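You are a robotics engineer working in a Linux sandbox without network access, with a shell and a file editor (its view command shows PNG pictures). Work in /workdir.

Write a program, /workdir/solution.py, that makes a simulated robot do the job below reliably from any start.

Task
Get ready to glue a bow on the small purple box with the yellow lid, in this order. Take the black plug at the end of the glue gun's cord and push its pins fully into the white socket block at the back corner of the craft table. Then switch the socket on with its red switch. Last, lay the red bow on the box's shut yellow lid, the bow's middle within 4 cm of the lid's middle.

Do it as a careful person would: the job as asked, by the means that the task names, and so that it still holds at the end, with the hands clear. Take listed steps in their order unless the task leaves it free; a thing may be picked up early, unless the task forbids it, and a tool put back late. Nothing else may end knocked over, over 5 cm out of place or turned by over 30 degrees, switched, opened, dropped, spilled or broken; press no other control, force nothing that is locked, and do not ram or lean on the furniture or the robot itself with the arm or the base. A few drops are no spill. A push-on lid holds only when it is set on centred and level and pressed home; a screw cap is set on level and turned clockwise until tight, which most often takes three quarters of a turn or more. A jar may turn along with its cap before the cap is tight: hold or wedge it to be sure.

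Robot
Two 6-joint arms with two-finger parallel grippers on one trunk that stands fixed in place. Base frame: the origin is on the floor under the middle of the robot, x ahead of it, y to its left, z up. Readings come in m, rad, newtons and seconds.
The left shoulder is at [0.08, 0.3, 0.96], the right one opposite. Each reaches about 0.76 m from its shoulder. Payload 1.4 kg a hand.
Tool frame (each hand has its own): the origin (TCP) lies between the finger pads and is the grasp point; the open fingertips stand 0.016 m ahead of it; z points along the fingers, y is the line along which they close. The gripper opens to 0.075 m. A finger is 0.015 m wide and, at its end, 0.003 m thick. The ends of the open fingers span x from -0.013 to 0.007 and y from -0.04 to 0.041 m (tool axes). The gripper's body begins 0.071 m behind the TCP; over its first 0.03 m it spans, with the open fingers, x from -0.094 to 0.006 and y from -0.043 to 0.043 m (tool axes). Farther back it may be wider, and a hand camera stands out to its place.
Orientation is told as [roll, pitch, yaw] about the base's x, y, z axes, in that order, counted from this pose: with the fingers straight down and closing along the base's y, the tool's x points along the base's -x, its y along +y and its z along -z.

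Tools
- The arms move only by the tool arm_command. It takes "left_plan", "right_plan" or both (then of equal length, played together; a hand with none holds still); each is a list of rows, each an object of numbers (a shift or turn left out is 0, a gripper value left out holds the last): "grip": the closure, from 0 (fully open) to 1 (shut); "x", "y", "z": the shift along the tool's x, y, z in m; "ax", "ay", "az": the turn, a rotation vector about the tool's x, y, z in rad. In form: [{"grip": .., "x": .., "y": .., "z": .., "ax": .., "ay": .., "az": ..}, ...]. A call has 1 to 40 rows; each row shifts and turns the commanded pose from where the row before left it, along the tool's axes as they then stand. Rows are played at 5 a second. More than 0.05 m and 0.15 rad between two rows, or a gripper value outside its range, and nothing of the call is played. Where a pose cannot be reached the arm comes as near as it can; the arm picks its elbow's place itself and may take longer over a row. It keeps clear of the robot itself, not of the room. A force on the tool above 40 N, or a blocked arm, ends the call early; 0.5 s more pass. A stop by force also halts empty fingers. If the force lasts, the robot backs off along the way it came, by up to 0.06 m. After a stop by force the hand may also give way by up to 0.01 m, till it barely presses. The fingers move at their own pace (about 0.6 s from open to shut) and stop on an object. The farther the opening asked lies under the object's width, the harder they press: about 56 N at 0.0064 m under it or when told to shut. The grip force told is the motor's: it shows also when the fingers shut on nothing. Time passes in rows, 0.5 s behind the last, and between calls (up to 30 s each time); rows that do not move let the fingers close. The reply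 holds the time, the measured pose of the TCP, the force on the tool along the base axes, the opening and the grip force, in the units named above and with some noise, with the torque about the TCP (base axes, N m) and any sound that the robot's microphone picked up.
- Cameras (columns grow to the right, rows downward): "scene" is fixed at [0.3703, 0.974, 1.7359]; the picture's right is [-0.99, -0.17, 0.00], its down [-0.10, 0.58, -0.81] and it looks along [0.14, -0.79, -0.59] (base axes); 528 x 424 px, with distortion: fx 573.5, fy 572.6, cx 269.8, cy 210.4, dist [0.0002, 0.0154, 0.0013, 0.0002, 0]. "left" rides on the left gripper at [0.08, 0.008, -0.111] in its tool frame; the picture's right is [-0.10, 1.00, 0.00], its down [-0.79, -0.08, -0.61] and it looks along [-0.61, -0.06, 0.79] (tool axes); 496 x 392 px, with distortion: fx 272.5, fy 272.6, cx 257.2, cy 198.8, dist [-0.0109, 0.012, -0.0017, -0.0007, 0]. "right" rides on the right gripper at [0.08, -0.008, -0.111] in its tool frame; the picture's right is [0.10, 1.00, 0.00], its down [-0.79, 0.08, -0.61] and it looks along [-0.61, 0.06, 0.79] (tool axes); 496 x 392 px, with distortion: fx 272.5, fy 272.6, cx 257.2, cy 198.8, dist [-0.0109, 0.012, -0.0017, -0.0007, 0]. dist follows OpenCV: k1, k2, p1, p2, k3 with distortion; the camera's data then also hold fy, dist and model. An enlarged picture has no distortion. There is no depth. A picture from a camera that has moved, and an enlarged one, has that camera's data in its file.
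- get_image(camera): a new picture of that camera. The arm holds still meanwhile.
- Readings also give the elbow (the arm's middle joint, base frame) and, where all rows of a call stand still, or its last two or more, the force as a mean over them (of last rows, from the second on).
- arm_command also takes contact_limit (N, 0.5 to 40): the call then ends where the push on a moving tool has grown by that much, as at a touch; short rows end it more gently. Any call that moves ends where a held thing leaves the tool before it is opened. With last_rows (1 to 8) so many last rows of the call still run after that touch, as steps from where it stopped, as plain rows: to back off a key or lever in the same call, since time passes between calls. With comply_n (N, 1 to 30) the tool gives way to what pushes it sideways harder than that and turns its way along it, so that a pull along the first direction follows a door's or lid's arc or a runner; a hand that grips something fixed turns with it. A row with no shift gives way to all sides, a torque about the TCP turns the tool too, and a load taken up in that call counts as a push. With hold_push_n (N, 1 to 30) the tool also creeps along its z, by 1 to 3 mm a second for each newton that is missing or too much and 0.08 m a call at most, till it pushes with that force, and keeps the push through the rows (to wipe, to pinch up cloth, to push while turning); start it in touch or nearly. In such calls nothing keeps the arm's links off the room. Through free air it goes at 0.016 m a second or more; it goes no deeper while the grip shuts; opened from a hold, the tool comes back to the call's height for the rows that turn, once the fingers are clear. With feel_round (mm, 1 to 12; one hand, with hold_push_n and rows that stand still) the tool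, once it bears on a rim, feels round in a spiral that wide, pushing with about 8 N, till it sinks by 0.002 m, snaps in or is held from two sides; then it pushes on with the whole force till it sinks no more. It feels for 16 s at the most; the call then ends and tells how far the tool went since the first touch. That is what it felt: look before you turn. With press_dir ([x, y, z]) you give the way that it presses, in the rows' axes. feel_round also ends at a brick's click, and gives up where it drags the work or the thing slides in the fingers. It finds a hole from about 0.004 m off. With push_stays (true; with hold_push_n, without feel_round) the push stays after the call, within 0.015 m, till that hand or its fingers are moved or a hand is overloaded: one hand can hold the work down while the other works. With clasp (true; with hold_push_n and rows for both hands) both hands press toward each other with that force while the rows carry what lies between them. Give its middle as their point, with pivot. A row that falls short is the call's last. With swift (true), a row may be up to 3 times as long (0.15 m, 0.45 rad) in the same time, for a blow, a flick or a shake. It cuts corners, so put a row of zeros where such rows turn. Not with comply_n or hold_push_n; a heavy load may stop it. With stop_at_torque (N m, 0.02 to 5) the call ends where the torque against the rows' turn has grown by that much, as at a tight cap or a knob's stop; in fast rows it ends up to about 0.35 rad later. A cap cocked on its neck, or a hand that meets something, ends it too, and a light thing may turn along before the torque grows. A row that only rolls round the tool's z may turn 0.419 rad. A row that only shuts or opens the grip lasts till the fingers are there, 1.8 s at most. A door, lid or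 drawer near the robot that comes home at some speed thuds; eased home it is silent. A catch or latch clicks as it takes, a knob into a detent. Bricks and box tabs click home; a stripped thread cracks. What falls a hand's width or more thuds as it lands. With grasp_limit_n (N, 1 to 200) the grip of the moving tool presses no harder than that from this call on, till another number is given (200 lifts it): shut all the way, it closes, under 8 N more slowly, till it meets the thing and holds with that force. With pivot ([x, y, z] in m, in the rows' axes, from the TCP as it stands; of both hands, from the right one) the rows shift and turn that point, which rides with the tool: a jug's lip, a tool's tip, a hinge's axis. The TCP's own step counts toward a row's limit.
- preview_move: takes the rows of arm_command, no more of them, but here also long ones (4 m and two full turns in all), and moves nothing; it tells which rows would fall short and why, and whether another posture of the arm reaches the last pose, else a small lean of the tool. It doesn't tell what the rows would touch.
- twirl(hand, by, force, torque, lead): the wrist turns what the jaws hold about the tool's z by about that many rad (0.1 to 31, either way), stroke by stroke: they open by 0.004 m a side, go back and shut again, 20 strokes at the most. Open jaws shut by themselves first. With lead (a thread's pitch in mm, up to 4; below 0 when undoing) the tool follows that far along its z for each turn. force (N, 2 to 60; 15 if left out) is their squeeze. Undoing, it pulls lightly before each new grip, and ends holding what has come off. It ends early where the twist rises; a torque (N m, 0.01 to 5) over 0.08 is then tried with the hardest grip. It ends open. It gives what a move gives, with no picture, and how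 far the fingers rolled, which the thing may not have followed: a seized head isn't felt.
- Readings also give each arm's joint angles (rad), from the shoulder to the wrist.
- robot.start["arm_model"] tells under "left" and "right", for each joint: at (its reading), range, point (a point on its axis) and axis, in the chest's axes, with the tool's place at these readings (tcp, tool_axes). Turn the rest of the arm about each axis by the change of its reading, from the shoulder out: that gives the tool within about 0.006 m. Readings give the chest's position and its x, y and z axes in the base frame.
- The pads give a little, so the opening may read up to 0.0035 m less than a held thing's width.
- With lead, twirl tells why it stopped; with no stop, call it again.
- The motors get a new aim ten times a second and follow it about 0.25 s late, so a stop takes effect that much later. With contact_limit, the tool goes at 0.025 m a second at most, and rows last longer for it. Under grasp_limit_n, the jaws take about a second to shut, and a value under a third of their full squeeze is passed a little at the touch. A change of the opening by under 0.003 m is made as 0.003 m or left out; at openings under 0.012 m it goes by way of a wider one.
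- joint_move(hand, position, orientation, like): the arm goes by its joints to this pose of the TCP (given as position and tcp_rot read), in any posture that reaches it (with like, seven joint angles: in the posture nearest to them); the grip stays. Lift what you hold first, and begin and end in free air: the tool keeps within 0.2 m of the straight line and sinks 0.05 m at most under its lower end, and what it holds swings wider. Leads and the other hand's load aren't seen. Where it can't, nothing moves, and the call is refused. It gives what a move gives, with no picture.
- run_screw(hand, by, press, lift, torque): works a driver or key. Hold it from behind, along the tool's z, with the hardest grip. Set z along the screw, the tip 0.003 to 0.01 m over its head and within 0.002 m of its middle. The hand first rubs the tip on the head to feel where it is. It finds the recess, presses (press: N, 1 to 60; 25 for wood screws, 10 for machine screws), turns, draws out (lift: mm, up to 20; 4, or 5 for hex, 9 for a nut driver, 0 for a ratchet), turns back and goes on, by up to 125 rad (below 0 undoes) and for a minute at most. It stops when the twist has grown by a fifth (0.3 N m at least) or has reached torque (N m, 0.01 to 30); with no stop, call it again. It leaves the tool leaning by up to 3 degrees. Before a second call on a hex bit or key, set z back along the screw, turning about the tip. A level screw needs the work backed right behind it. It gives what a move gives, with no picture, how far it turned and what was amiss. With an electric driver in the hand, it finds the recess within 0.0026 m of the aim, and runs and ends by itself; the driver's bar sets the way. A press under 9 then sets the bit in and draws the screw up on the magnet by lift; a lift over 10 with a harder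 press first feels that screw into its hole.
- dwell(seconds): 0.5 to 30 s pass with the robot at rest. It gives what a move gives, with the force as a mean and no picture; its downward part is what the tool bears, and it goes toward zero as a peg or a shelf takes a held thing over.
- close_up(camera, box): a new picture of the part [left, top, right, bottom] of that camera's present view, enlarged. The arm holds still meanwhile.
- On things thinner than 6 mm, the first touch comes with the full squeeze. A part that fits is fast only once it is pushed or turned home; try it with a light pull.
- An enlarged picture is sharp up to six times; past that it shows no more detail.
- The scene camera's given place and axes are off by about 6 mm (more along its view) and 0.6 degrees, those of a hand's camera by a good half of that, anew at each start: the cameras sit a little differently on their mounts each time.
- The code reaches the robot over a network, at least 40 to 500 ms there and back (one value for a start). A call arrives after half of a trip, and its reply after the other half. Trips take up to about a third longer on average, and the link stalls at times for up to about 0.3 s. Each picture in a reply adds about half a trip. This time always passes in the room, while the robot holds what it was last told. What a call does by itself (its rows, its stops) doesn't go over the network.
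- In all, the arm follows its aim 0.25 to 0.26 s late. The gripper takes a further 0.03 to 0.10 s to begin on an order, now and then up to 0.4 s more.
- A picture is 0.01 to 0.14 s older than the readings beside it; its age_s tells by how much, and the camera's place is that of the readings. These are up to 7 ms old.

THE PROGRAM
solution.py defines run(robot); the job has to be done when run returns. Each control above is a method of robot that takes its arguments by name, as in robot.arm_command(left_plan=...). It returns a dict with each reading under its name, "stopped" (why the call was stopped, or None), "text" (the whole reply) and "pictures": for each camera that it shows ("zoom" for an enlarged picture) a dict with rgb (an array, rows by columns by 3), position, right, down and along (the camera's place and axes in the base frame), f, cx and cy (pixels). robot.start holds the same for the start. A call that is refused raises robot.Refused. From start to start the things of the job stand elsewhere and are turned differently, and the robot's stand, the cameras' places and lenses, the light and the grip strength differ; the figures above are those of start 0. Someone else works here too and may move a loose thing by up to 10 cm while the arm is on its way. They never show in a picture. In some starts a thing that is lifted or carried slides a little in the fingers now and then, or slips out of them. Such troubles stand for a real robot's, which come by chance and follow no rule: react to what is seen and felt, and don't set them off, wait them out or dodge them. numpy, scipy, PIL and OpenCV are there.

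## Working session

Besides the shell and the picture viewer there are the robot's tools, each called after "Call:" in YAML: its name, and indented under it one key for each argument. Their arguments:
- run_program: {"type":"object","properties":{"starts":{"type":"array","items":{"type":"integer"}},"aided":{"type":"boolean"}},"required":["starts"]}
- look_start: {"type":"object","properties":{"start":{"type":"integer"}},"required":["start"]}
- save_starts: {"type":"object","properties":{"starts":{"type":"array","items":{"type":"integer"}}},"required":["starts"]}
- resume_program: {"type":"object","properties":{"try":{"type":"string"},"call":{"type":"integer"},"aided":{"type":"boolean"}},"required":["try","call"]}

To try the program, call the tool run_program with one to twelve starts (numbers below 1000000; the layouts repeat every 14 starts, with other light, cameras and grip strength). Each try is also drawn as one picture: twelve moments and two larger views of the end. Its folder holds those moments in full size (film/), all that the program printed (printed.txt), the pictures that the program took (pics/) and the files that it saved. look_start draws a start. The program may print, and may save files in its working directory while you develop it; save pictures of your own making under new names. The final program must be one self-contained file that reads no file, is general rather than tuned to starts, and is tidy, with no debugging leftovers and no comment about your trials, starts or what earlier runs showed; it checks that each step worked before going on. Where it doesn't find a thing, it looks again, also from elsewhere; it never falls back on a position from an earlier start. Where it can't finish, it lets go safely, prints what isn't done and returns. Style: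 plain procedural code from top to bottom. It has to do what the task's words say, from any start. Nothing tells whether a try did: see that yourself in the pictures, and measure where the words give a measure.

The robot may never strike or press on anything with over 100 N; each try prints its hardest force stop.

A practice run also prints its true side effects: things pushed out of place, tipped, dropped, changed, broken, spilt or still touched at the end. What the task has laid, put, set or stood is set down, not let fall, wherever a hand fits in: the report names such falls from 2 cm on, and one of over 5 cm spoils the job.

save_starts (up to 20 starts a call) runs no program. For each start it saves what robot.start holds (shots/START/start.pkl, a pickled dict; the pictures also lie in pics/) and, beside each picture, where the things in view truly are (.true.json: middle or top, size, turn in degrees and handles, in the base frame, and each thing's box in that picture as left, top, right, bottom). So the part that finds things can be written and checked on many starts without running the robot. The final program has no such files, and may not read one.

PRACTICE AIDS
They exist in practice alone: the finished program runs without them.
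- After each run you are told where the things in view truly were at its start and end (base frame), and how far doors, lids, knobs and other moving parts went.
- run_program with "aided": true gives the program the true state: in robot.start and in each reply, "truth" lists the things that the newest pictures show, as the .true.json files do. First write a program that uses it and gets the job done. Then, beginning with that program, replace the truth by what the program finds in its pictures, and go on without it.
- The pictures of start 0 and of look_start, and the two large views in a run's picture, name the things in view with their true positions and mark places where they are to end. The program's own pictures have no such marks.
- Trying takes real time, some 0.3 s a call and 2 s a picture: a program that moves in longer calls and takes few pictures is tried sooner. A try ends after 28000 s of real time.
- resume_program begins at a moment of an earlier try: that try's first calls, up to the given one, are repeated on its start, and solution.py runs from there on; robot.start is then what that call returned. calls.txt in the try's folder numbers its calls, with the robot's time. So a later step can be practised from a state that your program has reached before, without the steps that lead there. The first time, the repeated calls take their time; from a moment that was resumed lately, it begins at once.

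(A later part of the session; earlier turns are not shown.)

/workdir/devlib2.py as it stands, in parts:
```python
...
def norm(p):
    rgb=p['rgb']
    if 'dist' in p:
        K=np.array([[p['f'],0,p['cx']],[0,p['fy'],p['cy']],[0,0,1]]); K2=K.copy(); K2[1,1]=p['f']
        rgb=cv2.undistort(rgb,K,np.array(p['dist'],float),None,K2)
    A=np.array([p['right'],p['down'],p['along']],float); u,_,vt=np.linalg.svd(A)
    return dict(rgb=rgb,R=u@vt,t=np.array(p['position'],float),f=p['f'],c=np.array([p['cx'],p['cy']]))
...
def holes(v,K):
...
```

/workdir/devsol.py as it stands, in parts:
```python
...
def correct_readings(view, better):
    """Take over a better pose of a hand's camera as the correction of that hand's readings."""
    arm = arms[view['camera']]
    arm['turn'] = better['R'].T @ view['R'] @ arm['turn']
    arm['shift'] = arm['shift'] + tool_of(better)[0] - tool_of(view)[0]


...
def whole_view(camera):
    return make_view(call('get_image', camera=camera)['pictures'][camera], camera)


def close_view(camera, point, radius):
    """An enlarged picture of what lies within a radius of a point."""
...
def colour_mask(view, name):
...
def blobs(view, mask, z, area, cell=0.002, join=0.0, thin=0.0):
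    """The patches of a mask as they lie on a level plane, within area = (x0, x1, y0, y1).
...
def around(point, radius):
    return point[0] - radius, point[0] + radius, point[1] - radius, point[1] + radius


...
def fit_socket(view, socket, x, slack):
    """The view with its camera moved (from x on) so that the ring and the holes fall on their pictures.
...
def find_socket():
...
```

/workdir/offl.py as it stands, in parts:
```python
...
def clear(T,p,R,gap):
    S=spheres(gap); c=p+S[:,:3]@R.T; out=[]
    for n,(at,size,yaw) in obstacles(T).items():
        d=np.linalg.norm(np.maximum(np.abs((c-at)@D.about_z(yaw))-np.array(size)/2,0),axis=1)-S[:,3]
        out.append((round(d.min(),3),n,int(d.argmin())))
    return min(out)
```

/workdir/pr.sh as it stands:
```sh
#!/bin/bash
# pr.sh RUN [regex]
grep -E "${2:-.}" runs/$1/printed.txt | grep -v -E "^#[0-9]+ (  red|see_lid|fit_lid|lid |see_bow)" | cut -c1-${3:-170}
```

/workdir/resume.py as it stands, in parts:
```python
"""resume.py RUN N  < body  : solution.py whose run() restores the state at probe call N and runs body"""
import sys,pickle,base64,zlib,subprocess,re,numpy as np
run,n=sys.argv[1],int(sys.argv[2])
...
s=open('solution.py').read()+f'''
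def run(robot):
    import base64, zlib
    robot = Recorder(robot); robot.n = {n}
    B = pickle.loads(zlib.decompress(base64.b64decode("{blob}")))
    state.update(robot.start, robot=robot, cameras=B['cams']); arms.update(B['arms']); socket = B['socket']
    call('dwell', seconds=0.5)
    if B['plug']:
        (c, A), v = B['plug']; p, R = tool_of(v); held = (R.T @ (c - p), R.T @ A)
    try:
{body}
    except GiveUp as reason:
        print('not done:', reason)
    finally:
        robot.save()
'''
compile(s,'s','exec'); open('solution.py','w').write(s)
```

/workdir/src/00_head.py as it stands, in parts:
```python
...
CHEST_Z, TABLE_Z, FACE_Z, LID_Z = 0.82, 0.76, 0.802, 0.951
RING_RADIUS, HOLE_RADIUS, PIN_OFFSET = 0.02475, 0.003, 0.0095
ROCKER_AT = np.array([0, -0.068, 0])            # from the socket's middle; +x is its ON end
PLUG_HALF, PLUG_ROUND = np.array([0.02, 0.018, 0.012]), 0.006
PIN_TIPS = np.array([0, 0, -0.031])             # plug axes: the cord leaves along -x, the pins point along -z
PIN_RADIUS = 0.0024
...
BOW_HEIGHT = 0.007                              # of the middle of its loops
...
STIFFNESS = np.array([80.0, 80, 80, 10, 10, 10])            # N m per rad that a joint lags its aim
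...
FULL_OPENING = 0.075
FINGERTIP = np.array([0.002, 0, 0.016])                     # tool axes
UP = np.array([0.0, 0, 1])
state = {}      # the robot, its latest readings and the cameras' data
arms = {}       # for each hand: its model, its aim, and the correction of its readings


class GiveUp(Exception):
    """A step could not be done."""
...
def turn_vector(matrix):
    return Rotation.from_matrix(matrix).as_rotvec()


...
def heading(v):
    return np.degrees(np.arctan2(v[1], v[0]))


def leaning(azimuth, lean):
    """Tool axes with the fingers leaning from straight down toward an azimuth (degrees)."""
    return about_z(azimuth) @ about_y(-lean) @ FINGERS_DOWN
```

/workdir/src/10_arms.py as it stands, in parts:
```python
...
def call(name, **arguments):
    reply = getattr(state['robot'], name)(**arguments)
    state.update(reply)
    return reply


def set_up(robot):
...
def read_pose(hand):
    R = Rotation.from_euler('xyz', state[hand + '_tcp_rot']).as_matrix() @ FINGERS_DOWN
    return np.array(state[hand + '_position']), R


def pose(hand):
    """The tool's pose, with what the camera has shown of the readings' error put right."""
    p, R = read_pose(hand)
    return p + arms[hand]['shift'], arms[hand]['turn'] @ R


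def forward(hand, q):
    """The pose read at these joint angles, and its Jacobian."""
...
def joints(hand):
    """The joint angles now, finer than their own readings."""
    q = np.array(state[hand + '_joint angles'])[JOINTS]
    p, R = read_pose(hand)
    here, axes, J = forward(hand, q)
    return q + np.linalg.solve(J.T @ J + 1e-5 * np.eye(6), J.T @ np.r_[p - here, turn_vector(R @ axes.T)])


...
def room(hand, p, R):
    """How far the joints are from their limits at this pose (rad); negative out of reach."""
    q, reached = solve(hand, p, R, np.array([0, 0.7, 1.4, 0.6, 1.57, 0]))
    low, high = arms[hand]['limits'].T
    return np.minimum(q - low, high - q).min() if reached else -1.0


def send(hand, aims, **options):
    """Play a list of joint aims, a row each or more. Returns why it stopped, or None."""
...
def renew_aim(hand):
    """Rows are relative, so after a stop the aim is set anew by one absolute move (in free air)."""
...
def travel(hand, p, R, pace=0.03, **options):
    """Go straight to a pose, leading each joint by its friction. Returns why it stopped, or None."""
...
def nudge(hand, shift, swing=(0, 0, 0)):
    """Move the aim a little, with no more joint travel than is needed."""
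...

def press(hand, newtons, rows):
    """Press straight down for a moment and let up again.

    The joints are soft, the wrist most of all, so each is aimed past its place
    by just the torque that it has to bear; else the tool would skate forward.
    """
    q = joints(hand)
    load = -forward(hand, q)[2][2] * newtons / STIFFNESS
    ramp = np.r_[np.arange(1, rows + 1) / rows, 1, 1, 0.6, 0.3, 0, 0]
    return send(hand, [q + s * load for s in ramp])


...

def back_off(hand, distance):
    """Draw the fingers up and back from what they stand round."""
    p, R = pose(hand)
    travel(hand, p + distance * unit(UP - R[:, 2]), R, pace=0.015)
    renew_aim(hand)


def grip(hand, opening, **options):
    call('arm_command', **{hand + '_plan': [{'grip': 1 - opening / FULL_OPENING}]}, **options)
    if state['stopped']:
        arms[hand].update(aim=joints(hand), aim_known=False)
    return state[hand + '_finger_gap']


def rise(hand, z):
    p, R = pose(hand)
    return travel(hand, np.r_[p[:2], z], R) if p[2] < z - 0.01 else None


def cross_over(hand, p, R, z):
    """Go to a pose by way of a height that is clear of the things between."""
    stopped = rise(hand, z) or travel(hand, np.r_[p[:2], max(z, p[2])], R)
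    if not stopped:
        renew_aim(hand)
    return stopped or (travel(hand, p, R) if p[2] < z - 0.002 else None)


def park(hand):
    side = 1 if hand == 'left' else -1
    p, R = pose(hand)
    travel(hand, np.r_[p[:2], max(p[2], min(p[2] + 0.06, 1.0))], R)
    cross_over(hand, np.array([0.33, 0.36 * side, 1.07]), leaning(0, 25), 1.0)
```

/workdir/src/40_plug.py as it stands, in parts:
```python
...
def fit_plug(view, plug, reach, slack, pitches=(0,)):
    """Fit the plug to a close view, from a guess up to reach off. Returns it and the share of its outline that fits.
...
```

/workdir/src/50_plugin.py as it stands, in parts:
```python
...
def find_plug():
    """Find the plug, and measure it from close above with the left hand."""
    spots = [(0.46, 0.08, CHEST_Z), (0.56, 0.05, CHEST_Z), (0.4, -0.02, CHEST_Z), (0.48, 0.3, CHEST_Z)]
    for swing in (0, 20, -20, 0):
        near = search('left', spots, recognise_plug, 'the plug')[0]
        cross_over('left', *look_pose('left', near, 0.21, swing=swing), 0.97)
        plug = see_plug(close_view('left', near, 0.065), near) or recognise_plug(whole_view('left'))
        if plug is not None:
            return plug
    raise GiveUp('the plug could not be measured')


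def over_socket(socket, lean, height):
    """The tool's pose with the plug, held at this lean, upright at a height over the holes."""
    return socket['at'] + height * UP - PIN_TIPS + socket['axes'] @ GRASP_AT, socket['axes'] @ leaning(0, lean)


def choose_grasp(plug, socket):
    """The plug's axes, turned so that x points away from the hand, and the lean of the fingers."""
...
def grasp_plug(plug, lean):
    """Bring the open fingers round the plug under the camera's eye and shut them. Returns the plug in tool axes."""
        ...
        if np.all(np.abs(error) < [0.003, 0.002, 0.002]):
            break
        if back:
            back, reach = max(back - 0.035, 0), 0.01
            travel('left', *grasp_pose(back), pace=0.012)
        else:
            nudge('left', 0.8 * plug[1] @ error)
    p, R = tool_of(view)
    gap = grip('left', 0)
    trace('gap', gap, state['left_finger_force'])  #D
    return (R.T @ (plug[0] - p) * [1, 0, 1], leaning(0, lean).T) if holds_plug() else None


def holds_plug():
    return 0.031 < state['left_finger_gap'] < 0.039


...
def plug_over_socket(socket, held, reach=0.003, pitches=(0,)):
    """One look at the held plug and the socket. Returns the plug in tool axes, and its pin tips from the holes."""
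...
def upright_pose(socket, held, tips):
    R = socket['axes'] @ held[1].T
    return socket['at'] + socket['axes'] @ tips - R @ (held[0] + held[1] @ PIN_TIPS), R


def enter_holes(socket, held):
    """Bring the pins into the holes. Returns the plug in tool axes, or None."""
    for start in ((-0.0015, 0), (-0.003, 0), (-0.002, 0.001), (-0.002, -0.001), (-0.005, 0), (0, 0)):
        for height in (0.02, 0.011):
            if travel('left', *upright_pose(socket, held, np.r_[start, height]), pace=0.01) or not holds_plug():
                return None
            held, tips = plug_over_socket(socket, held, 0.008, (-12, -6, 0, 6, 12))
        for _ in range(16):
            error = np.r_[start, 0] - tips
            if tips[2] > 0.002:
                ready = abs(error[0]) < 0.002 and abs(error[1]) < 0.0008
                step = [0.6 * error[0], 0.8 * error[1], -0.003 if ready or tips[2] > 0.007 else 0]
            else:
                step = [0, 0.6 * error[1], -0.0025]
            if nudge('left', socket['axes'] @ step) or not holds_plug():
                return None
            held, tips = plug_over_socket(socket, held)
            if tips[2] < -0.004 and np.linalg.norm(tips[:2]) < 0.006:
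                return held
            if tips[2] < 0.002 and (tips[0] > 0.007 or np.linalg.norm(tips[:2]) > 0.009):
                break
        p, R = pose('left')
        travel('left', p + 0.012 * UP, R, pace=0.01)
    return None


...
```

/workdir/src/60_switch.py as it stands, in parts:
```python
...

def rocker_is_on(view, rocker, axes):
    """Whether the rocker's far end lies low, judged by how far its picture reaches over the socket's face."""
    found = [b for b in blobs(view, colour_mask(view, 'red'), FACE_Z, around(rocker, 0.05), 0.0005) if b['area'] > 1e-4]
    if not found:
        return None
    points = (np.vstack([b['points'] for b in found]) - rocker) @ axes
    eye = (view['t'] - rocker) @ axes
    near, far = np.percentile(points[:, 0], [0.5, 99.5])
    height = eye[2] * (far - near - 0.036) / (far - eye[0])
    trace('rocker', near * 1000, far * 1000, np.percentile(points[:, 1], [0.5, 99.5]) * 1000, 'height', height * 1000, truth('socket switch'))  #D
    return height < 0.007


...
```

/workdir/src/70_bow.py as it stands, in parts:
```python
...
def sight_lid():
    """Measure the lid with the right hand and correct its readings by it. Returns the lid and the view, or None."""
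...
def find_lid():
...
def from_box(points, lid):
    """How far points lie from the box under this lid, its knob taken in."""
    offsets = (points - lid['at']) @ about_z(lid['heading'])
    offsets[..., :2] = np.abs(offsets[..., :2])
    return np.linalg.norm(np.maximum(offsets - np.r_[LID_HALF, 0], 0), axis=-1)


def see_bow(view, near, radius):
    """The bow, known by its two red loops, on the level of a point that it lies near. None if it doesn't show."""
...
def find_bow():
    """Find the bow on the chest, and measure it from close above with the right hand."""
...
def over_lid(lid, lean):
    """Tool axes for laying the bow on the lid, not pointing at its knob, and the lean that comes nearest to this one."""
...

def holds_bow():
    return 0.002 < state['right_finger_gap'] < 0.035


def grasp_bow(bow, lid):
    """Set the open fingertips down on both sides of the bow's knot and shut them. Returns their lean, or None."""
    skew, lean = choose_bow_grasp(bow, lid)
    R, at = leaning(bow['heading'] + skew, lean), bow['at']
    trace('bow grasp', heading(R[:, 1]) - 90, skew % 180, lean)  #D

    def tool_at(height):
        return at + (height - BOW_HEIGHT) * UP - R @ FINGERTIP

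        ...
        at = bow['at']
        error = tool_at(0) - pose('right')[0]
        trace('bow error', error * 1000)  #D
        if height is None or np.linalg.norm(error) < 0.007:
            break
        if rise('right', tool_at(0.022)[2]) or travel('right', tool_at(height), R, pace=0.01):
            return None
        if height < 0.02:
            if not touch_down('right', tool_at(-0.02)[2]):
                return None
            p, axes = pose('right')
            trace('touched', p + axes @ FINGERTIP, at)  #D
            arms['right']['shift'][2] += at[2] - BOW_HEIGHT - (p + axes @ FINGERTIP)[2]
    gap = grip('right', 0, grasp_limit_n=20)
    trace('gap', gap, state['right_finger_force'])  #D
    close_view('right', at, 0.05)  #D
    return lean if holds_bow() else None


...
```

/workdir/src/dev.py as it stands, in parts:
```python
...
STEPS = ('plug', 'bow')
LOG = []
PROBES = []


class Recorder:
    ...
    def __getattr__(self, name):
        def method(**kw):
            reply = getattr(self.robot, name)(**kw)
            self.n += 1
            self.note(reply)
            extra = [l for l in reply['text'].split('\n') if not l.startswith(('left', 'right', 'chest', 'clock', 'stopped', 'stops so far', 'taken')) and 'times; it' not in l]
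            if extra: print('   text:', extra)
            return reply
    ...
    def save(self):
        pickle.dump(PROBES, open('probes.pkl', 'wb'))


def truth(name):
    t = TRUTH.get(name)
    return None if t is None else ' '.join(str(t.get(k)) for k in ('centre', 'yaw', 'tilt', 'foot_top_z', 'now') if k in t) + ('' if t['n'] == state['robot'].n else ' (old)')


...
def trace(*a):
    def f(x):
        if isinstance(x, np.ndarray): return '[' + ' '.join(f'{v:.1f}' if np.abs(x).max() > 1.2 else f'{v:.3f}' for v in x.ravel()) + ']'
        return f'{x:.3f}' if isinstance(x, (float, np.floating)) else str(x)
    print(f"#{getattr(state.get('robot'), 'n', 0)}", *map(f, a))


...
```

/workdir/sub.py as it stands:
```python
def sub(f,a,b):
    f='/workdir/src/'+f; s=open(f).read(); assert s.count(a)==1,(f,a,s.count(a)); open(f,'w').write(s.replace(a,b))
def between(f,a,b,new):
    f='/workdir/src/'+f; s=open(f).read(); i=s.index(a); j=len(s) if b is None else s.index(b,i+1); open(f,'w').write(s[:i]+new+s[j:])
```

```bash
cd /workdir && python3 - <<'E'
from sub import *
sub('00_head.py',"np.array([0.02, 0.018, 0.012]), 0.006","np.array([0.01965, 0.01765, 0.01165]), 0.006")
sub('00_head.py',"arms = {}       # for each hand: its model, its aim, and the correction of its readings\n","arms = {}       # for each hand: its model, its aim, and the correction of its readings\nheard = []      # what the microphone has picked up\n")
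sub('10_arms.py',"    state.update(reply)\n","    state.update(reply)\n    heard.extend(line for line in reply['text'].splitlines() if line.startswith('heard'))\n")
between('10_arms.py','def press(','def back_off','''def press(hand, newtons):
    """Press straight down for a moment and let up again.

    The joints are soft, the wrist most of all, so each is aimed past its place
    by just the torque that it has to bear; else the tool would skate forward.
    """
    q = joints(hand)
    load = -forward(hand, q)[2][2] * newtons / STIFFNESS
    ramp = np.linspace(0, 1, 4 + newtons // 10)
    return send(hand, [q + s * load for s in np.r_[ramp[1:], 1, 1, ramp[-2::-1], 0]])


def touch_down(hand, p, lowest):
    """Lower the tool toward p in small steps till it no longer follows. False if it sinks to lowest under p."""
    heights = [pose(hand)[0][2]]
    while heights[-1] > p[2] - lowest and len(heights) < 30:
        stopped = nudge(hand, np.r_[0.4 * (p - pose(hand)[0])[:2], -0.003])
        heights.append(pose(hand)[0][2])
        if stopped or len(heights) > 4 and heights[-4] - heights[-1] < 0.002:
            nudge(hand, 0.007 * UP)
            return True
    return False


''')
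sub('10_arms.py','''def park(hand):''','''def take_hold(hand, **options):
    """Shut the fingers on a thing, and note where it came from."""
    arms[hand]['origin'] = read_pose(hand)
    grip(hand, 0, **options)


def holds(hand):
    return state[hand + '_finger_force'] > 5 and state[hand + '_finger_gap'] > 0.004


def let_go(hand):
    """Open the fingers and draw them clear."""
    grip(hand, min(state[hand + '_finger_gap'] + 0.025, FULL_OPENING))
    back_off(hand, 0.06)


def put_back(hand):
    """Set what the hand holds down where it came from."""
    if holds(hand):
        p, R = arms[hand]['origin']
        p, R = p + arms[hand]['shift'], arms[hand]['turn'] @ R
        cross_over(hand, p + 0.015 * UP, R, 1.02 if hand == 'right' else 0.93)
        touch_down(hand, p, 0.02)
        let_go(hand)


def park(hand):''')
sub('40_plug.py',"""            if plug is not None:
                return plug
    return None
""","""            if plug is not None:
                return plug
    return None
""")
between('50_plugin.py','''    gap = grip('left', 0)''','def holds_plug','''    take_hold('left')
    trace('gap', state['left_finger_gap'], state['left_finger_force'])  #D
    return (R.T @ (plug[0] - p) * [1, 0, 1], leaning(0, lean).T) if holds_plug() else None


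''')
between('50_plugin.py','def enter_holes',None,'''def carry_plug(socket, lean):
    """Bring the held plug over the socket, coming in from the front. Returns whether it got there."""
    p, R = over_socket(socket, lean, 0.06)
    stopped = rise('left', 0.92) or travel('left', p + socket['axes'] @ [-0.13, -0.05, 0.045], R)
    arms['left'].update({key: value.copy() for key, value in socket['correction'].items()})
    return not (stopped or travel('left', p, R)) and holds_plug()


def enter_holes(socket, held):
    """Bring the pins into the holes. Returns whether they went in.

    They are set down a little short of the holes, since the hand slides forward as it bears down.
    """
    held, _ = plug_over_socket(socket, held, 0.008, (-12, -6, 0, 6, 12))
    for start in ((-0.0015, 0), (-0.003, 0), (-0.002, 0.001), (-0.002, -0.001), (-0.005, 0), (0, 0)):
        if travel('left', *upright_pose(socket, held, np.r_[start, 0.022]), pace=0.01) or not holds_plug():
            return False
        held, tips = plug_over_socket(socket, held, 0.008, (-12, -6, 0, 6, 12))
        for _ in range(22):
            error = np.r_[start, 0] - tips
            if tips[2] > 0.002:
                ready = abs(error[0]) < 0.002 and abs(error[1]) < 0.0008
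                step = [0.6 * error[0], 0.8 * error[1], -0.005 if tips[2] > 0.011 else -0.003 * (ready or tips[2] > 0.007)]
            else:
                step = [0.3 * max(-tips[0], 0), 0.6 * error[1], -0.0025]
            swing = 0.5 * turn_vector(socket['axes'] @ (pose('left')[1] @ held[1]).T)
            if nudge('left', socket['axes'] @ step, swing * (tips[2] > 0.002)) or not holds_plug():
                return False
            held, tips = plug_over_socket(socket, held)
            if tips[2] < -0.003 and np.linalg.norm(tips[:2]) < 0.004:
                press('left', 16)
                held, tips = plug_over_socket(socket, held)
                if tips[2] < -0.006 or not holds_plug():
                    return True
            if tips[2] < 0.002 and (tips[0] > 0.0045 or np.linalg.norm(tips[:2]) > 0.009):
                break
        p, R = pose('left')
        travel('left', p + 0.015 * UP, R, pace=0.01)
    return False


def snapped():
    return any('snap' in sound for sound in heard)


def pointing(socket):
    """Tool axes for work at the socket, with the fingers as steep as can be reached there."""
    leans = [lean for lean in range(33, 54, 3) if room('left', *over_socket(socket, lean, 0.03)) > 0.4]
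    return socket['axes'] @ leaning(0, min(leans, default=54))


def poke(socket, point, newtons):
    """Press on a point with the shut fingertips."""
    R = pointing(socket)
    p = point - R @ FINGERTIP
    grip('left', 0)
    travel('left', p + 0.035 * UP, R, pace=0.015)
    travel('left', p + 0.014 * UP, R, pace=0.007)
    if touch_down('left', p, 0.018):
        trace('poke', (pose('left')[0] - p) * 1000)  #D
        press('left', newtons)
    travel('left', pose('left')[0] + 0.03 * UP, R, pace=0.015)
    renew_aim('left')


def plug_stands_out(socket):
    """How far the plug stands out of the socket, seen from close by; None if its pins are not in the holes."""
    travel('left', socket['at'] + 0.08 * UP - 0.005 * socket['axes'][:, 0], pointing(socket), pace=0.015)
    view = close_view('left', socket['at'] + 0.015 * UP, 0.05)
    better = fit_socket(view, socket, np.zeros(6), 0.015)
    if better is not None:
        correct_readings(view, better)
        view = better
    (centre, axes), share = fit_plug(view, (socket['at'] + 0.018 * UP, socket['axes']), 0.012, [0.02, 0.05, 0.02])
    sight = centre - view['t']
    offset = view['t'] + sight * ((socket['at'] - view['t'])[:2] @ sight[:2]) / (sight[:2] @ sight[:2]) - socket['at']
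    trace('in socket', share, offset * 1000, (centre - socket['at']) * 1000, truth('glue gun plug'))  #D
    if share < 0.5 or np.linalg.norm(offset[:2]) > 0.003 or np.linalg.norm((centre - socket['at'])[:2]) > 0.01:
        return None
    return offset[2] - PLUG_HALF[2] if offset[2] < 0.028 else None


def seat_plug(socket):
    """See that the plug is home, pressing on its top while it isn't. False if it doesn't stand in the holes."""
    for newtons in (36, 39, 42, 46, None):
        gap = plug_stands_out(socket)
        if gap is None:
            return False
        if gap < (0.003 if snapped() else 0.001):
            return True
        if newtons is not None:
            poke(socket, socket['at'] + (gap + 2 * PLUG_HALF[2]) * UP - 0.002 * socket['axes'][:, 0], newtons)
    raise GiveUp('the plug does not go home')


def plug_in(socket):
    for _ in range(5):
        heard.clear()
        plug = find_plug()
        axes, lean = choose_grasp(plug, socket)
        trace('choice', heading(axes[:, 0]), lean)  #D
        held = grasp_plug((plug[0], axes), lean)
        if held is not None and carry_plug(socket, lean) and enter_holes(socket, held):
            for newtons in (35, 38):
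                if holds_plug() and not snapped():
                    press('left', newtons)
                    trace('pressed', newtons, snapped())  #D
        elif held is not None:
            put_back('left')
        at_socket = np.linalg.norm(pose('left')[0] - socket['at']) < 0.07
        let_go('left')
        if at_socket and seat_plug(socket):
            return
    raise GiveUp('the plug got away too often')


''')
between('60_switch.py','def rocker_is_on',None,'''def see_rocker(socket):
    """Look at the rocker. Returns how far aside it lies from where it is expected, and whether it is on.

    Its far end is raised when it is off, so its picture then reaches farther over the socket's face.
    """
    rocker, axes = socket['at'] + socket['axes'] @ ROCKER_AT, socket['axes']
    travel('left', rocker + 0.075 * UP, pointing(socket), pace=0.015)
    view = close_view('left', rocker, 0.045)
    found = [b['points'] for b in blobs(view, colour_mask(view, 'red'), FACE_Z, around(rocker, 0.05), 0.0005)
             if b['area'] > 2e-5]
    if not found:
        return 0.0, False
    (near, right, _), (far, left, _) = np.percentile((np.vstack(found) - rocker) @ axes, [0.5, 99.5], axis=0)
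    eye = (view['t'] - rocker) @ axes
    raised = eye[2] * (far - near - ROCKER_LENGTH) / (far - eye[0])
    trace('rocker', np.array([near, far, right, left]) * 1000, 'raised', raised * 1000, truth('socket switch'))  #D
    return (left + right) / 2, raised < 0.0025


def switch_on(socket):
    heard.clear()
    aside, _ = see_rocker(socket)
    for attempt, (ahead, newtons) in enumerate(((0.01, 8), (0.01, 14), (0.007, 14), (0.013, 14), (0.01, 20))):
        poke(socket, socket['at'] + socket['axes'] @ (ROCKER_AT + [ahead, aside, 0.006]), newtons)
        aside, on = see_rocker(socket)
        if on and (attempt > 1 or any('click' in sound for sound in heard)):
            return
    raise GiveUp('the switch does not go over')


''')
sub('00_head.py',"# from the socket's middle; +x is its ON end\n","# from the socket's middle; +x is its ON end\nROCKER_LENGTH = 0.036\n")
between('70_bow.py','def holds_bow','def grasp_bow','')
sub('70_bow.py',"touch_down('right', tool_at(-0.02)[2])","touch_down('right', tool_at(0), 0.02)")
between('70_bow.py',"    gap = grip('right', 0",None,'''    take_hold('right', grasp_limit_n=20)
    trace('gap', state['right_finger_gap'], state['right_finger_force'])  #D
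    return lean if holds('right') else None


def set_bow_down(lid, lean):
    """Carry the bow to the middle of the lid and set it down there. Returns whether it did."""
    close = False
    for _ in range(8):
        R, lean = over_lid(lid, lean)
        p = lid['at'] - R @ FINGERTIP
        cross_over('right', p + 0.04 * UP if close else p - 0.12 * R[:, 2], R, 1.0 if close else 1.02)
        if not holds('right'):
            return False
        sighted = sight_lid()
        expected, lid = lid, (sighted or find_lid())[0]
        still = sighted is not None and np.linalg.norm(lid['at'] - expected['at']) < 0.025
        if close and still:
            p = lid['at'] - R @ FINGERTIP
            travel('right', p + 0.014 * UP, R, pace=0.01)
            return holds('right') and touch_down('right', p, 0.015) and holds('right')
        close = still
    return False


def lay_bow():
    """Lay the bow on the lid and check its place; a bow that got away or lies too far out is taken up again."""
    set_down = False
    for attempts_left in range(5, -1, -1):
        lid, view = find_lid()
        bow = see_bow(view, lid['at'] + BOW_HEIGHT * UP, 0.12)
        if bow is not None and from_box(bow['at'] - BOW_HEIGHT * UP, lid) > 0:
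            bow = None
        trace('laid', bow and (bow['at'] - lid['at']) * 1000, set_down)  #D
        if set_down and bow is not None and np.linalg.norm((bow['at'] - lid['at'])[:2]) < 0.027:
            return
        if attempts_left:
            lean = grasp_bow(bow or find_bow(), lid)
            set_down = lean is not None and set_bow_down(lid, lean)
            if not set_down:
                put_back('right')
            let_go('right')
    raise GiveUp('the bow got away too often')


''')
open('src/90_run.py','w').write('''def run(robot):
    robot = Recorder(robot)  #D
    set_up(robot)
    to_do = ['push the plug into the socket', 'switch the socket on', 'lay the bow on the lid']
    try:
        park('right')
        park('left')
        socket = find_socket()
        plug_in(socket)
        to_do.pop(0)
        switch_on(socket)
        to_do.pop(0)
        park('left')
        lay_bow()
        to_do.pop(0)
        park('right')
        print('All done.')
    except (GiveUp, robot.Refused) as reason:
        print(f"Not done: {'; '.join(to_do)} ({reason}).")
        whole_view('scene'); whole_view('left')  #D
        for hand in arms:
            put_back(hand)
            park(hand)
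    finally:  #D
        robot.save()  #D


''')
sub('dev.py',"""    print(f"#{getattr(state.get('robot'), 'n', 0)}", *map(f, a))""","""    line = ' '.join([f"#{getattr(state.get('robot'), 'n', 0)}", *map(f, a)])
    LOG.append(line)
    if VERBOSE: print(line)""")
sub('dev.py',"LOG = []\n","LOG = []\nVERBOSE = 'OFFLINE' in globals()\n")
sub('dev.py',"if extra: print('   text:', extra)","if extra: trace('   text:', extra)")
sub('dev.py',"        pickle.dump(PROBES, open('probes.pkl', 'wb'))","        pickle.dump(PROBES, open('probes.pkl', 'wb'))\n        open('trace.txt', 'w').write('\\n'.join(LOG) + '\\n')")
s=open('resume.py').read().replace("    robot = Recorder(robot); robot.n = {n}","    globals()['VERBOSE'] = True\n    robot = Recorder(robot); robot.n = {n}"); open('resume.py','w').write(s)
s=open('pr.sh').read().replace('printed.txt','trace.txt'); open('pr.sh','w').write(s)
E
python3 build.py; df -h /workdir | tail -1; du -sh runs/012_start2
```

```text
1270 lines
/dev/vda        252G  1.7G   80G   3% /
67M	runs/012_start2
```

Call:
run_program:
  starts: [2,3,4,5,7,10]
  aided: true

```text
start 2: the program ran to its end; ended at 195 s after 144 calls; force stops 0; side effects: none; picture: runs/015_start2/film.png
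truly, at the start (base frame, m): glue gun plug middle [0.391, 0.03, 0.841], turned -28.0 degrees; table socket middle [0.63, 0.35, 0.791], turned -90.0 degrees; socket switch middle [0.63, 0.282, 0.803], turned to -11.0 degrees (shut -11.0, open 11.0); bow middle [0.501, -0.23, 0.825], turned -4.0 degrees; keepsake box middle [0.444, -0.415, 0.882], turned 17.0 degrees; ink pad middle [0.365, -0.2, 0.827], turned -93.0 degrees; rubber stamp middle [0.37, -0.1, 0.851], turned -82.0 degrees; stick-on gem middle [0.495, -0.13, 0.825], turned -90.0 degrees; backing card middle [0.495, -0.107, 0.82], turned -90.0 degrees; stick-on gem middle [0.495, -0.085, 0.825], turned -90.0 degrees; hot glue stick middle [0.49, 0.47, 0.867], slid to 0.0 (shut 0.0, open 0.049); top craft chest drawer middle [0.452, -0.18, 0.697], slid to 0.0 (shut 0.0, open 0.353); keepsake box lid middle [0.445, -0.419, 0.948], turned to -0.0 degrees (shut 0.0, open 110.0); glue gun cord middle [0.216, 0.315, 0.776]; glue gun middle [0.49, 0.554, 0.815], turned 90.0 degrees; sponge middle [0.62, -0.12, 0.836]
truly, at the end (base frame, m): glue gun plug middle [0.63, 0.35, 0.805], turned 90.0 degrees; table socket middle [0.63, 0.35, 0.791], turned -90.0 degrees; socket switch middle [0.63, 0.282, 0.803], turned to 11.0 degrees (shut -11.0, open 11.0); bow middle [0.443, -0.411, 0.956], turned -12.0 degrees; keepsake box middle [0.445, -0.412, 0.882], turned 17.0 degrees; keepsake box lid middle [0.446, -0.416, 0.948], turned to -0.0 degrees (shut 0.0, open 110.0); hot glue stick middle [0.49, 0.47, 0.867], slid to 0.0 (shut 0.0, open 0.049); ink pad middle [0.365, -0.2, 0.827], turned -93.0 degrees; glue gun cord middle [0.363, 0.353, 0.773]; glue gun middle [0.49, 0.554, 0.815], turned 90.0 degrees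; rubber stamp middle [0.37, -0.1, 0.851], turned -82.0 degrees; stick-on gem middle [0.495, -0.13, 0.825], turned -90.0 degrees; backing card middle [0.495, -0.107, 0.82], turned -90.0 degrees; stick-on gem middle [0.495, -0.085, 0.825], turned -90.0 degrees; dial middle [0.67, -0.23, 0.868], turned to 0.0 degrees (shut 0.0, open 355.0); paint bottle middle [0.648, -0.225, 1.336], turned -90.0 degrees
truly, parts that move: socket switch turns from -11 (shut) to 11 (open) degrees: -11 at the start, -11 to 11 on the way, 11 at the end; hot glue stick slides from 0 (shut) to 49 (open) mm: 0 at the start, 0 to 0 on the way, 0 at the end; top craft chest drawer slides from 0 (shut) to 353 (open) mm: 0 at the start, 0 to 0 on the way, 0 at the end; keepsake box lid turns from 0 (shut) to 110 (open) degrees: -0 at the start, -0 to -0 on the way, -0 at the end; dial turns from 0 (shut) to 355 (open) degrees: 0 at the start, 0 to 0 on the way, 0 at the end
All done.

start 3: the program ran to its end; ended at 208 s after 158 calls; force stops 1, the hardest at 40 N; side effects: none; picture: runs/015_start3/film.png
truly, at the start (base frame, m): glue gun plug middle [0.435, 0.149, 0.841], turned -28.0 degrees; table socket middle [0.63, 0.35, 0.791], turned -90.0 degrees; socket switch middle [0.63, 0.282, 0.803], turned to -11.0 degrees (shut -11.0, open 11.0); bow middle [0.426, -0.208, 0.825], turned 95.0 degrees; keepsake box middle [0.38, -0.451, 0.882], turned 125.0 degrees; keepsake box drawer middle [0.395, -0.441, 0.842], slid to 0.0 (shut 0.0, open 0.095); stick-on gem middle [0.495, -0.13, 0.825], turned -90.0 degrees; dial middle [0.67, -0.23, 0.868], turned to 0.0 degrees (shut 0.0, open 355.0); kitchen timer middle [0.67, -0.23, 0.837], turned -90.0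 degrees; hot glue stick middle [0.49, 0.47, 0.867], slid to 0.0 (shut 0.0, open 0.049); backing card middle [0.495, -0.107, 0.82], turned -90.0 degrees; keepsake box lid middle [0.383, -0.449, 0.948], turned to -0.0 degrees (shut 0.0, open 110.0); glue gun cord middle [0.227, 0.362, 0.778]; top craft chest drawer middle [0.452, -0.18, 0.697], slid to 0.0 (shut 0.0, open 0.353); sponge middle [0.62, -0.12, 0.836]; glue gun middle [0.49, 0.554, 0.815], turned 90.0 degrees
truly, at the end (base frame, m): glue gun plug middle [0.63, 0.35, 0.805], turned -90.0 degrees; table socket middle [0.63, 0.35, 0.791], turned -90.0 degrees; socket switch middle [0.63, 0.282, 0.803], turned to 11.0 degrees (shut -11.0, open 11.0); bow middle [0.386, -0.458, 0.956], turned 150.0 degrees; keepsake box middle [0.38, -0.451, 0.882], turned 125.0 degrees; keepsake box lid middle [0.383, -0.449, 0.948], turned to -0.0 degrees (shut 0.0, open 110.0); keepsake box drawer middle [0.395, -0.441, 0.842], slid to 0.0 (shut 0.0, open 0.095); hot glue stick middle [0.49, 0.47, 0.867], slid to 0.0 (shut 0.0, open 0.049); ink pad middle [0.365, -0.2, 0.827], turned -93.0 degrees; glue gun cord middle [0.314, 0.438, 0.768]; rubber stamp middle [0.37, -0.1, 0.851], turned -82.0 degrees; glue gun middle [0.49, 0.554, 0.815], turned 90.0 degrees; glue gun trigger middle [0.49, 0.547, 0.807], turned to -0.0 degrees (shut 0.0, open 24.0); stick-on gem middle [0.495, -0.13, 0.825], turned -90.0 degrees; backing card middle [0.495, -0.107, 0.82], turned -90.0 degrees; stick-on gem middle [0.495, -0.085, 0.825], turned -90.0 degrees
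truly, parts that move: socket switch turns from -11 (shut) to 11 (open) degrees: -11 at the start, -11 to 11 on the way, 11 at the end; keepsake box drawer slides from 0 (shut) to 95 (open) mm: 0 at the start, 0 to 0 on the way, 0 at the end; dial turns from 0 (shut) to 355 (open) degrees: 0 at the start, 0 to 0 on the way, 0 at the end; hot glue stick slides from 0 (shut) to 49 (open) mm: 0 at the start, 0 to 0 on the way, 0 at the end; keepsake box lid turns from 0 (shut) to 110 (open) degrees: -0 at the start, -0 to -0 on the way, -0 at the end; top craft chest drawer slides from 0 (shut) to 353 (open) mm: 0 at the start, 0 to 0 on the way, 0 at the end; glue gun trigger turns from 0 (shut) to 24 (open) degrees: -0 at the start, -0 to -0 on the way, -0 at the end; small spray bottle trigger turns from 0 (shut) to 20 (open) degrees: -0 at the start, -0 to -0 on the way, -0 at the end
All done.

start 4: the program ran to its end; ended at 345 s after 289 calls; force stops 0; side effects: none; picture: runs/015_start4/film.png
truly, at the start (base frame, m): glue gun plug middle [0.479, 0.118, 0.841], turned 74.0 degrees; table socket middle [0.68, 0.4, 0.791], turned -90.0 degrees; socket switch middle [0.68, 0.332, 0.803], turned to -11.0 degrees (shut -11.0, open 11.0); bow middle [0.621, -0.223, 0.825], turned -55.0 degrees; keepsake box middle [0.499, -0.423, 0.882], turned -98.0 degrees; glue gun cord middle [0.35, 0.386, 0.778]; ink pad middle [0.415, -0.15, 0.827], turned -93.0 degrees; keepsake box drawer middle [0.481, -0.42, 0.842], slid to 0.0 (shut 0.0, open 0.095); keepsake box lid middle [0.495, -0.422, 0.948], turned to -0.0 degrees (shut 0.0, open 110.0); hot glue stick middle [0.54, 0.52, 0.867], slid to 0.0 (shut 0.0, open 0.049); rubber stamp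 middle [0.42, -0.05, 0.851], turned -82.0 degrees; glue gun middle [0.54, 0.604, 0.815], turned 90.0 degrees; top craft chest drawer middle [0.502, -0.13, 0.697], slid to 0.0 (shut 0.0, open 0.353); backing card middle [0.545, -0.057, 0.82], turned -90.0 degrees; bead jar middle [0.72, 0.17, 0.866], turned -90.0 degrees; bead jar lid middle [0.72, 0.17, 0.909], turned -90.0 degrees
truly, at the end (base frame, m): glue gun plug middle [0.68, 0.4, 0.805], turned 90.0 degrees; table socket middle [0.68, 0.4, 0.791], turned -90.0 degrees; socket switch middle [0.68, 0.332, 0.803], turned to 11.0 degrees (shut -11.0, open 11.0); bow middle [0.509, -0.436, 0.956], turned -51.0 degrees; keepsake box middle [0.499, -0.423, 0.882], turned -98.0 degrees; keepsake box lid middle [0.495, -0.423, 0.948], turned to -0.0 degrees (shut 0.0, open 110.0); keepsake box drawer middle [0.482, -0.421, 0.842], slid to 0.0 (shut 0.0, open 0.095); ink pad middle [0.415, -0.15, 0.827], turned -93.0 degrees; hot glue stick middle [0.54, 0.52, 0.867], slid to 0.0 (shut 0.0, open 0.049); glue gun cord middle [0.431, 0.47, 0.768]; rubber stamp middle [0.42, -0.05, 0.851], turned -82.0 degrees; glue gun middle [0.54, 0.604, 0.815], turned 90.0 degrees; stick-on gem middle [0.545, -0.08, 0.825], turned -90.0 degrees
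truly, parts that move: socket switch turns from -11 (shut) to 11 (open) degrees: -11 at the start, -11 to 11 on the way, 11 at the end; keepsake box drawer slides from 0 (shut) to 95 (open) mm: 0 at the start, 0 to 0 on the way, 0 at the end; keepsake box lid turns from 0 (shut) to 110 (open) degrees: -0 at the start, -0 to -0 on the way, -0 at the end; hot glue stick slides from 0 (shut) to 49 (open) mm: 0 at the start, 0 to 0 on the way, 0 at the end; top craft chest drawer slides from 0 (shut) to 353 (open) mm: 0 at the start, 0 to 0 on the way, 0 at the end; small spray bottle trigger turns from 0 (shut) to 20 (open) degrees: -0 at the start, -0 to -0 on the way, -0 at the end; dial turns from 0 (shut) to 355 (open) degrees: 0 at the start, 0 to 0 on the way, 0 at the end; second craft chest drawer slides from 0 (shut) to 353 (open) mm: 0 at the start, 0 to 0 on the way, 0 at the end
All done.

start 5: the program ran to its end; ended at 272 s after 169 calls; force stops 1, the hardest at 40 N; side effects: none; picture: runs/015_start5/film.png
truly, at the start (base frame, m): glue gun plug middle [0.445, 0.138, 0.841], turned 163.0 degrees; table socket middle [0.63, 0.35, 0.791], turned -90.0 degrees; socket switch middle [0.63, 0.282, 0.803], turned to -11.0 degrees (shut -11.0, open 11.0); bow middle [0.51, -0.214, 0.825], turned 48.0 degrees; keepsake box middle [0.438, -0.476, 0.882], turned -108.0 degrees; ink pad middle [0.365, -0.2, 0.827], turned -93.0 degrees; stick-on gem middle [0.495, -0.13, 0.825], turned -90.0 degrees; dial middle [0.67, -0.23, 0.868], turned to 0.0 degrees (shut 0.0, open 355.0); glue gun cord middle [0.27, 0.37, 0.769]; kitchen timer middle [0.67, -0.23, 0.837], turned -90.0 degrees; keepsake box drawer middle [0.421, -0.47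, 0.842], slid to 0.0 (shut 0.0, open 0.095); backing card middle [0.495, -0.107, 0.82], turned -90.0 degrees; hot glue stick middle [0.49, 0.47, 0.867], slid to 0.0 (shut 0.0, open 0.049); keepsake box lid middle [0.434, -0.475, 0.948], turned to -0.0 degrees (shut 0.0, open 110.0); top craft chest drawer middle [0.452, -0.18, 0.697], slid to 0.0 (shut 0.0, open 0.353); stick-on gem middle [0.495, -0.085, 0.825], turned -90.0 degrees
truly, at the end (base frame, m): glue gun plug middle [0.63, 0.35, 0.805], turned -90.0 degrees; table socket middle [0.63, 0.35, 0.791], turned -90.0 degrees; socket switch middle [0.63, 0.282, 0.803], turned to 11.0 degrees (shut -11.0, open 11.0); bow middle [0.429, -0.475, 0.956], turned -62.0 degrees; keepsake box middle [0.438, -0.476, 0.882], turned -108.0 degrees; keepsake box lid middle [0.434, -0.475, 0.948], turned to -0.0 degrees (shut 0.0, open 110.0); keepsake box drawer middle [0.421, -0.47, 0.842], slid to 0.0 (shut 0.0, open 0.095); hot glue stick middle [0.49, 0.47, 0.867], slid to 0.0 (shut 0.0, open 0.049); ink pad middle [0.365, -0.2, 0.827], turned -93.0 degrees; glue gun cord middle [0.293, 0.387, 0.765]; glue gun middle [0.49, 0.554, 0.815], turned 90.0 degrees; rubber stamp middle [0.37, -0.1, 0.851], turned -82.0 degrees; stick-on gem middle [0.495, -0.13, 0.825], turned -90.0 degrees; backing card middle [0.495, -0.107, 0.82], turned -90.0 degrees; stick-on gem middle [0.495, -0.085, 0.825], turned -90.0 degrees; dial middle [0.67, -0.23, 0.868], turned to 0.0 degrees (shut 0.0, open 355.0)
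truly, parts that move: socket switch turns from -11 (shut) to 11 (open) degrees: -11 at the start, -11 to 11 on the way, 11 at the end; dial turns from 0 (shut) to 355 (open) degrees: 0 at the start, 0 to 0 on the way, 0 at the end; keepsake box drawer slides from 0 (shut) to 95 (open) mm: 0 at the start, 0 to 0 on the way, 0 at the end; hot glue stick slides from 0 (shut) to 49 (open) mm: 0 at the start, 0 to 0 on the way, 0 at the end; keepsake box lid turns from 0 (shut) to 110 (open) degrees: -0 at the start, -0 to -0 on the way, -0 at the end; top craft chest drawer slides from 0 (shut) to 353 (open) mm: 0 at the start, 0 to 0 on the way, 0 at the end; small spray bottle trigger turns from 0 (shut) to 20 (open) degrees: -0 at the start, -0 to -0 on the way, -0 at the end
All done.

start 7: the program ran to its end; ended at 241 s after 155 calls; force stops 0; side effects: none; picture: runs/015_start7/film.png
truly, at the start (base frame, m): glue gun plug middle [0.535, 0.14, 0.841], turned 154.0 degrees; table socket middle [0.68, 0.4, 0.791], turned -90.0 degrees; socket switch middle [0.68, 0.332, 0.803], turned to -11.0 degrees (shut -11.0, open 11.0); bow middle [0.426, -0.27, 0.825], turned -45.0 degrees; keepsake box middle [0.624, -0.43, 0.882], turned -82.0 degrees; ink pad middle [0.415, -0.15, 0.827], turned -93.0 degrees; glue gun cord middle [0.335, 0.409, 0.775]; keepsake box drawer middle [0.606, -0.433, 0.842], slid to 0.0 (shut 0.0, open 0.095); rubber stamp middle [0.42, -0.05, 0.851], turned -82.0 degrees; hot glue stick middle [0.54, 0.52, 0.867], slid to 0.0 (shut 0.0, open 0.049); keepsake box lid middle [0.62, -0.431, 0.948], turned to -0.0 degrees (shut 0.0, open 110.0); stick-on gem middle [0.545, -0.08, 0.825], turned -90.0 degrees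; top craft chest drawer middle [0.502, -0.13, 0.697], slid to 0.0 (shut 0.0, open 0.353); backing card middle [0.545, -0.057, 0.82], turned -90.0 degrees; stick-on gem middle [0.545, -0.035, 0.825], turned -90.0 degrees; glue gun middle [0.54, 0.604, 0.815], turned 90.0 degrees
truly, at the end (base frame, m): glue gun plug middle [0.68, 0.4, 0.805], turned 90.0 degrees; table socket middle [0.68, 0.4, 0.791], turned -90.0 degrees; socket switch middle [0.68, 0.332, 0.803], turned to 11.0 degrees (shut -11.0, open 11.0); bow middle [0.63, -0.44, 0.956], turned -34.0 degrees; keepsake box middle [0.624, -0.43, 0.882], turned -82.0 degrees; keepsake box lid middle [0.62, -0.431, 0.948], turned to -0.0 degrees (shut 0.0, open 110.0); ink pad middle [0.415, -0.15, 0.827], turned -93.0 degrees; hot glue stick middle [0.54, 0.52, 0.867], slid to 0.0 (shut 0.0, open 0.049); glue gun cord middle [0.448, 0.472, 0.767]; keepsake box drawer middle [0.606, -0.433, 0.842], slid to 0.0 (shut 0.0, open 0.095); rubber stamp middle [0.42, -0.05, 0.851], turned -82.0 degrees; glue gun middle [0.54, 0.604, 0.815], turned 90.0 degrees; stick-on gem middle [0.545, -0.08, 0.825], turned -90.0 degrees; backing card middle [0.545, -0.057, 0.82], turned -90.0 degrees
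truly, parts that move: socket switch turns from -11 (shut) to 11 (open) degrees: -11 at the start, -11 to 11 on the way, 11 at the end; keepsake box drawer slides from 0 (shut) to 95 (open) mm: 0 at the start, 0 to 0 on the way, 0 at the end; hot glue stick slides from 0 (shut) to 49 (open) mm: 0 at the start, 0 to 0 on the way, 0 at the end; keepsake box lid turns from 0 (shut) to 110 (open) degrees: -0 at the start, -0 to -0 on the way, -0 at the end; top craft chest drawer slides from 0 (shut) to 353 (open) mm: 0 at the start, 0 to 0 on the way, 0 at the end; small spray bottle trigger turns from 0 (shut) to 20 (open) degrees: -0 at the start, -0 to -0 on the way, -0 at the end; dial turns from 0 (shut) to 355 (open) degrees: 0 at the start, 0 to 0 on the way, 0 at the end
All done.

start 10: the program ran to its end; ended at 164 s after 127 calls; force stops 0; side effects: none; picture: runs/015_start10/film.png
truly, at the start (base frame, m): glue gun plug middle [0.523, 0.078, 0.841], turned -108.0 degrees; table socket middle [0.58, 0.4, 0.791], turned -90.0 degrees; socket switch middle [0.58, 0.332, 0.803], turned to -11.0 degrees (shut -11.0, open 11.0); bow middle [0.53, -0.151, 0.825], turned -10.0 degrees; keepsake box middle [0.589, -0.394, 0.882], turned -74.0 degrees; ink pad middle [0.315, -0.15, 0.827], turned -93.0 degrees; glue gun cord middle [0.245, 0.378, 0.781]; keepsake box drawer middle [0.572, -0.399, 0.842], slid to 0.0 (shut 0.0, open 0.095); keepsake box lid middle [0.585, -0.395, 0.948], turned to -0.0 degrees (shut 0.0, open 110.0); stick-on gem middle [0.445, -0.08, 0.825], turned -90.0 degrees; top craft chest drawer middle [0.402, -0.13, 0.697], slid to 0.0 (shut 0.0, open 0.353); dial middle [0.62, -0.18, 0.868], turned to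 0.0 degrees (shut 0.0, open 355.0); bead jar lid middle [0.62, 0.17, 0.909], turned -90.0 degrees; bead jar middle [0.62, 0.17, 0.866], turned -90.0 degrees; backing card middle [0.445, -0.057, 0.82], turned -90.0 degrees; kitchen timer middle [0.62, -0.18, 0.837], turned -90.0 degrees
truly, at the end (base frame, m): glue gun plug middle [0.566, 0.399, 0.821], turned -80.0 degrees; table socket middle [0.58, 0.4, 0.791], turned -90.0 degrees; socket switch middle [0.58, 0.332, 0.803], turned to -11.0 degrees (shut -11.0, open 11.0); bow middle [0.53, -0.151, 0.825], turned -10.0 degrees; keepsake box middle [0.589, -0.394, 0.882], turned -74.0 degrees; hot glue stick middle [0.44, 0.52, 0.867], slid to 0.0 (shut 0.0, open 0.049); keepsake box lid middle [0.585, -0.395, 0.948], turned to -0.0 degrees (shut 0.0, open 110.0); ink pad middle [0.315, -0.15, 0.827], turned -93.0 degrees; glue gun cord middle [0.243, 0.455, 0.765]; keepsake box drawer middle [0.572, -0.399, 0.842], slid to 0.0 (shut 0.0, open 0.095); glue gun middle [0.44, 0.604, 0.815], turned 90.0 degrees; glue gun trigger middle [0.44, 0.597, 0.807], turned to -0.0 degrees (shut 0.0, open 24.0); rubber stamp middle [0.32, -0.05, 0.851], turned -82.0 degrees; bead jar lid middle [0.62, 0.17, 0.909], turned -90.0 degrees; stick-on gem middle [0.445, -0.08, 0.825], turned -90.0 degrees; paint bottle middle [0.569, 0.194, 1.336], turned -84.0 degrees
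truly, parts that move: socket switch turns from -11 (shut) to 11 (open) degrees: -11 at the start, -11 to -11 on the way, -11 at the end; keepsake box drawer slides from 0 (shut) to 95 (open) mm: 0 at the start, 0 to 0 on the way, 0 at the end; keepsake box lid turns from 0 (shut) to 110 (open) degrees: -0 at the start, -0 to -0 on the way, -0 at the end; top craft chest drawer slides from 0 (shut) to 353 (open) mm: 0 at the start, 0 to 0 on the way, 0 at the end; dial turns from 0 (shut) to 355 (open) degrees: 0 at the start, 0 to 0 on the way, 0 at the end; small spray bottle trigger turns from 0 (shut) to 20 (open) degrees: -0 at the start, -0 to -0 on the way, -0 at the end; hot glue stick slides from 0 (shut) to 49 (open) mm: 0 at the start, 0 to 0 on the way, 0 at the end; glue gun trigger turns from 0 (shut) to 24 (open) degrees: -0 at the start, -0 to -0 on the way, -0 at the end
Not done: push the plug into the socket; switch the socket on; lay the bow on the lid (the plug was not found).
```

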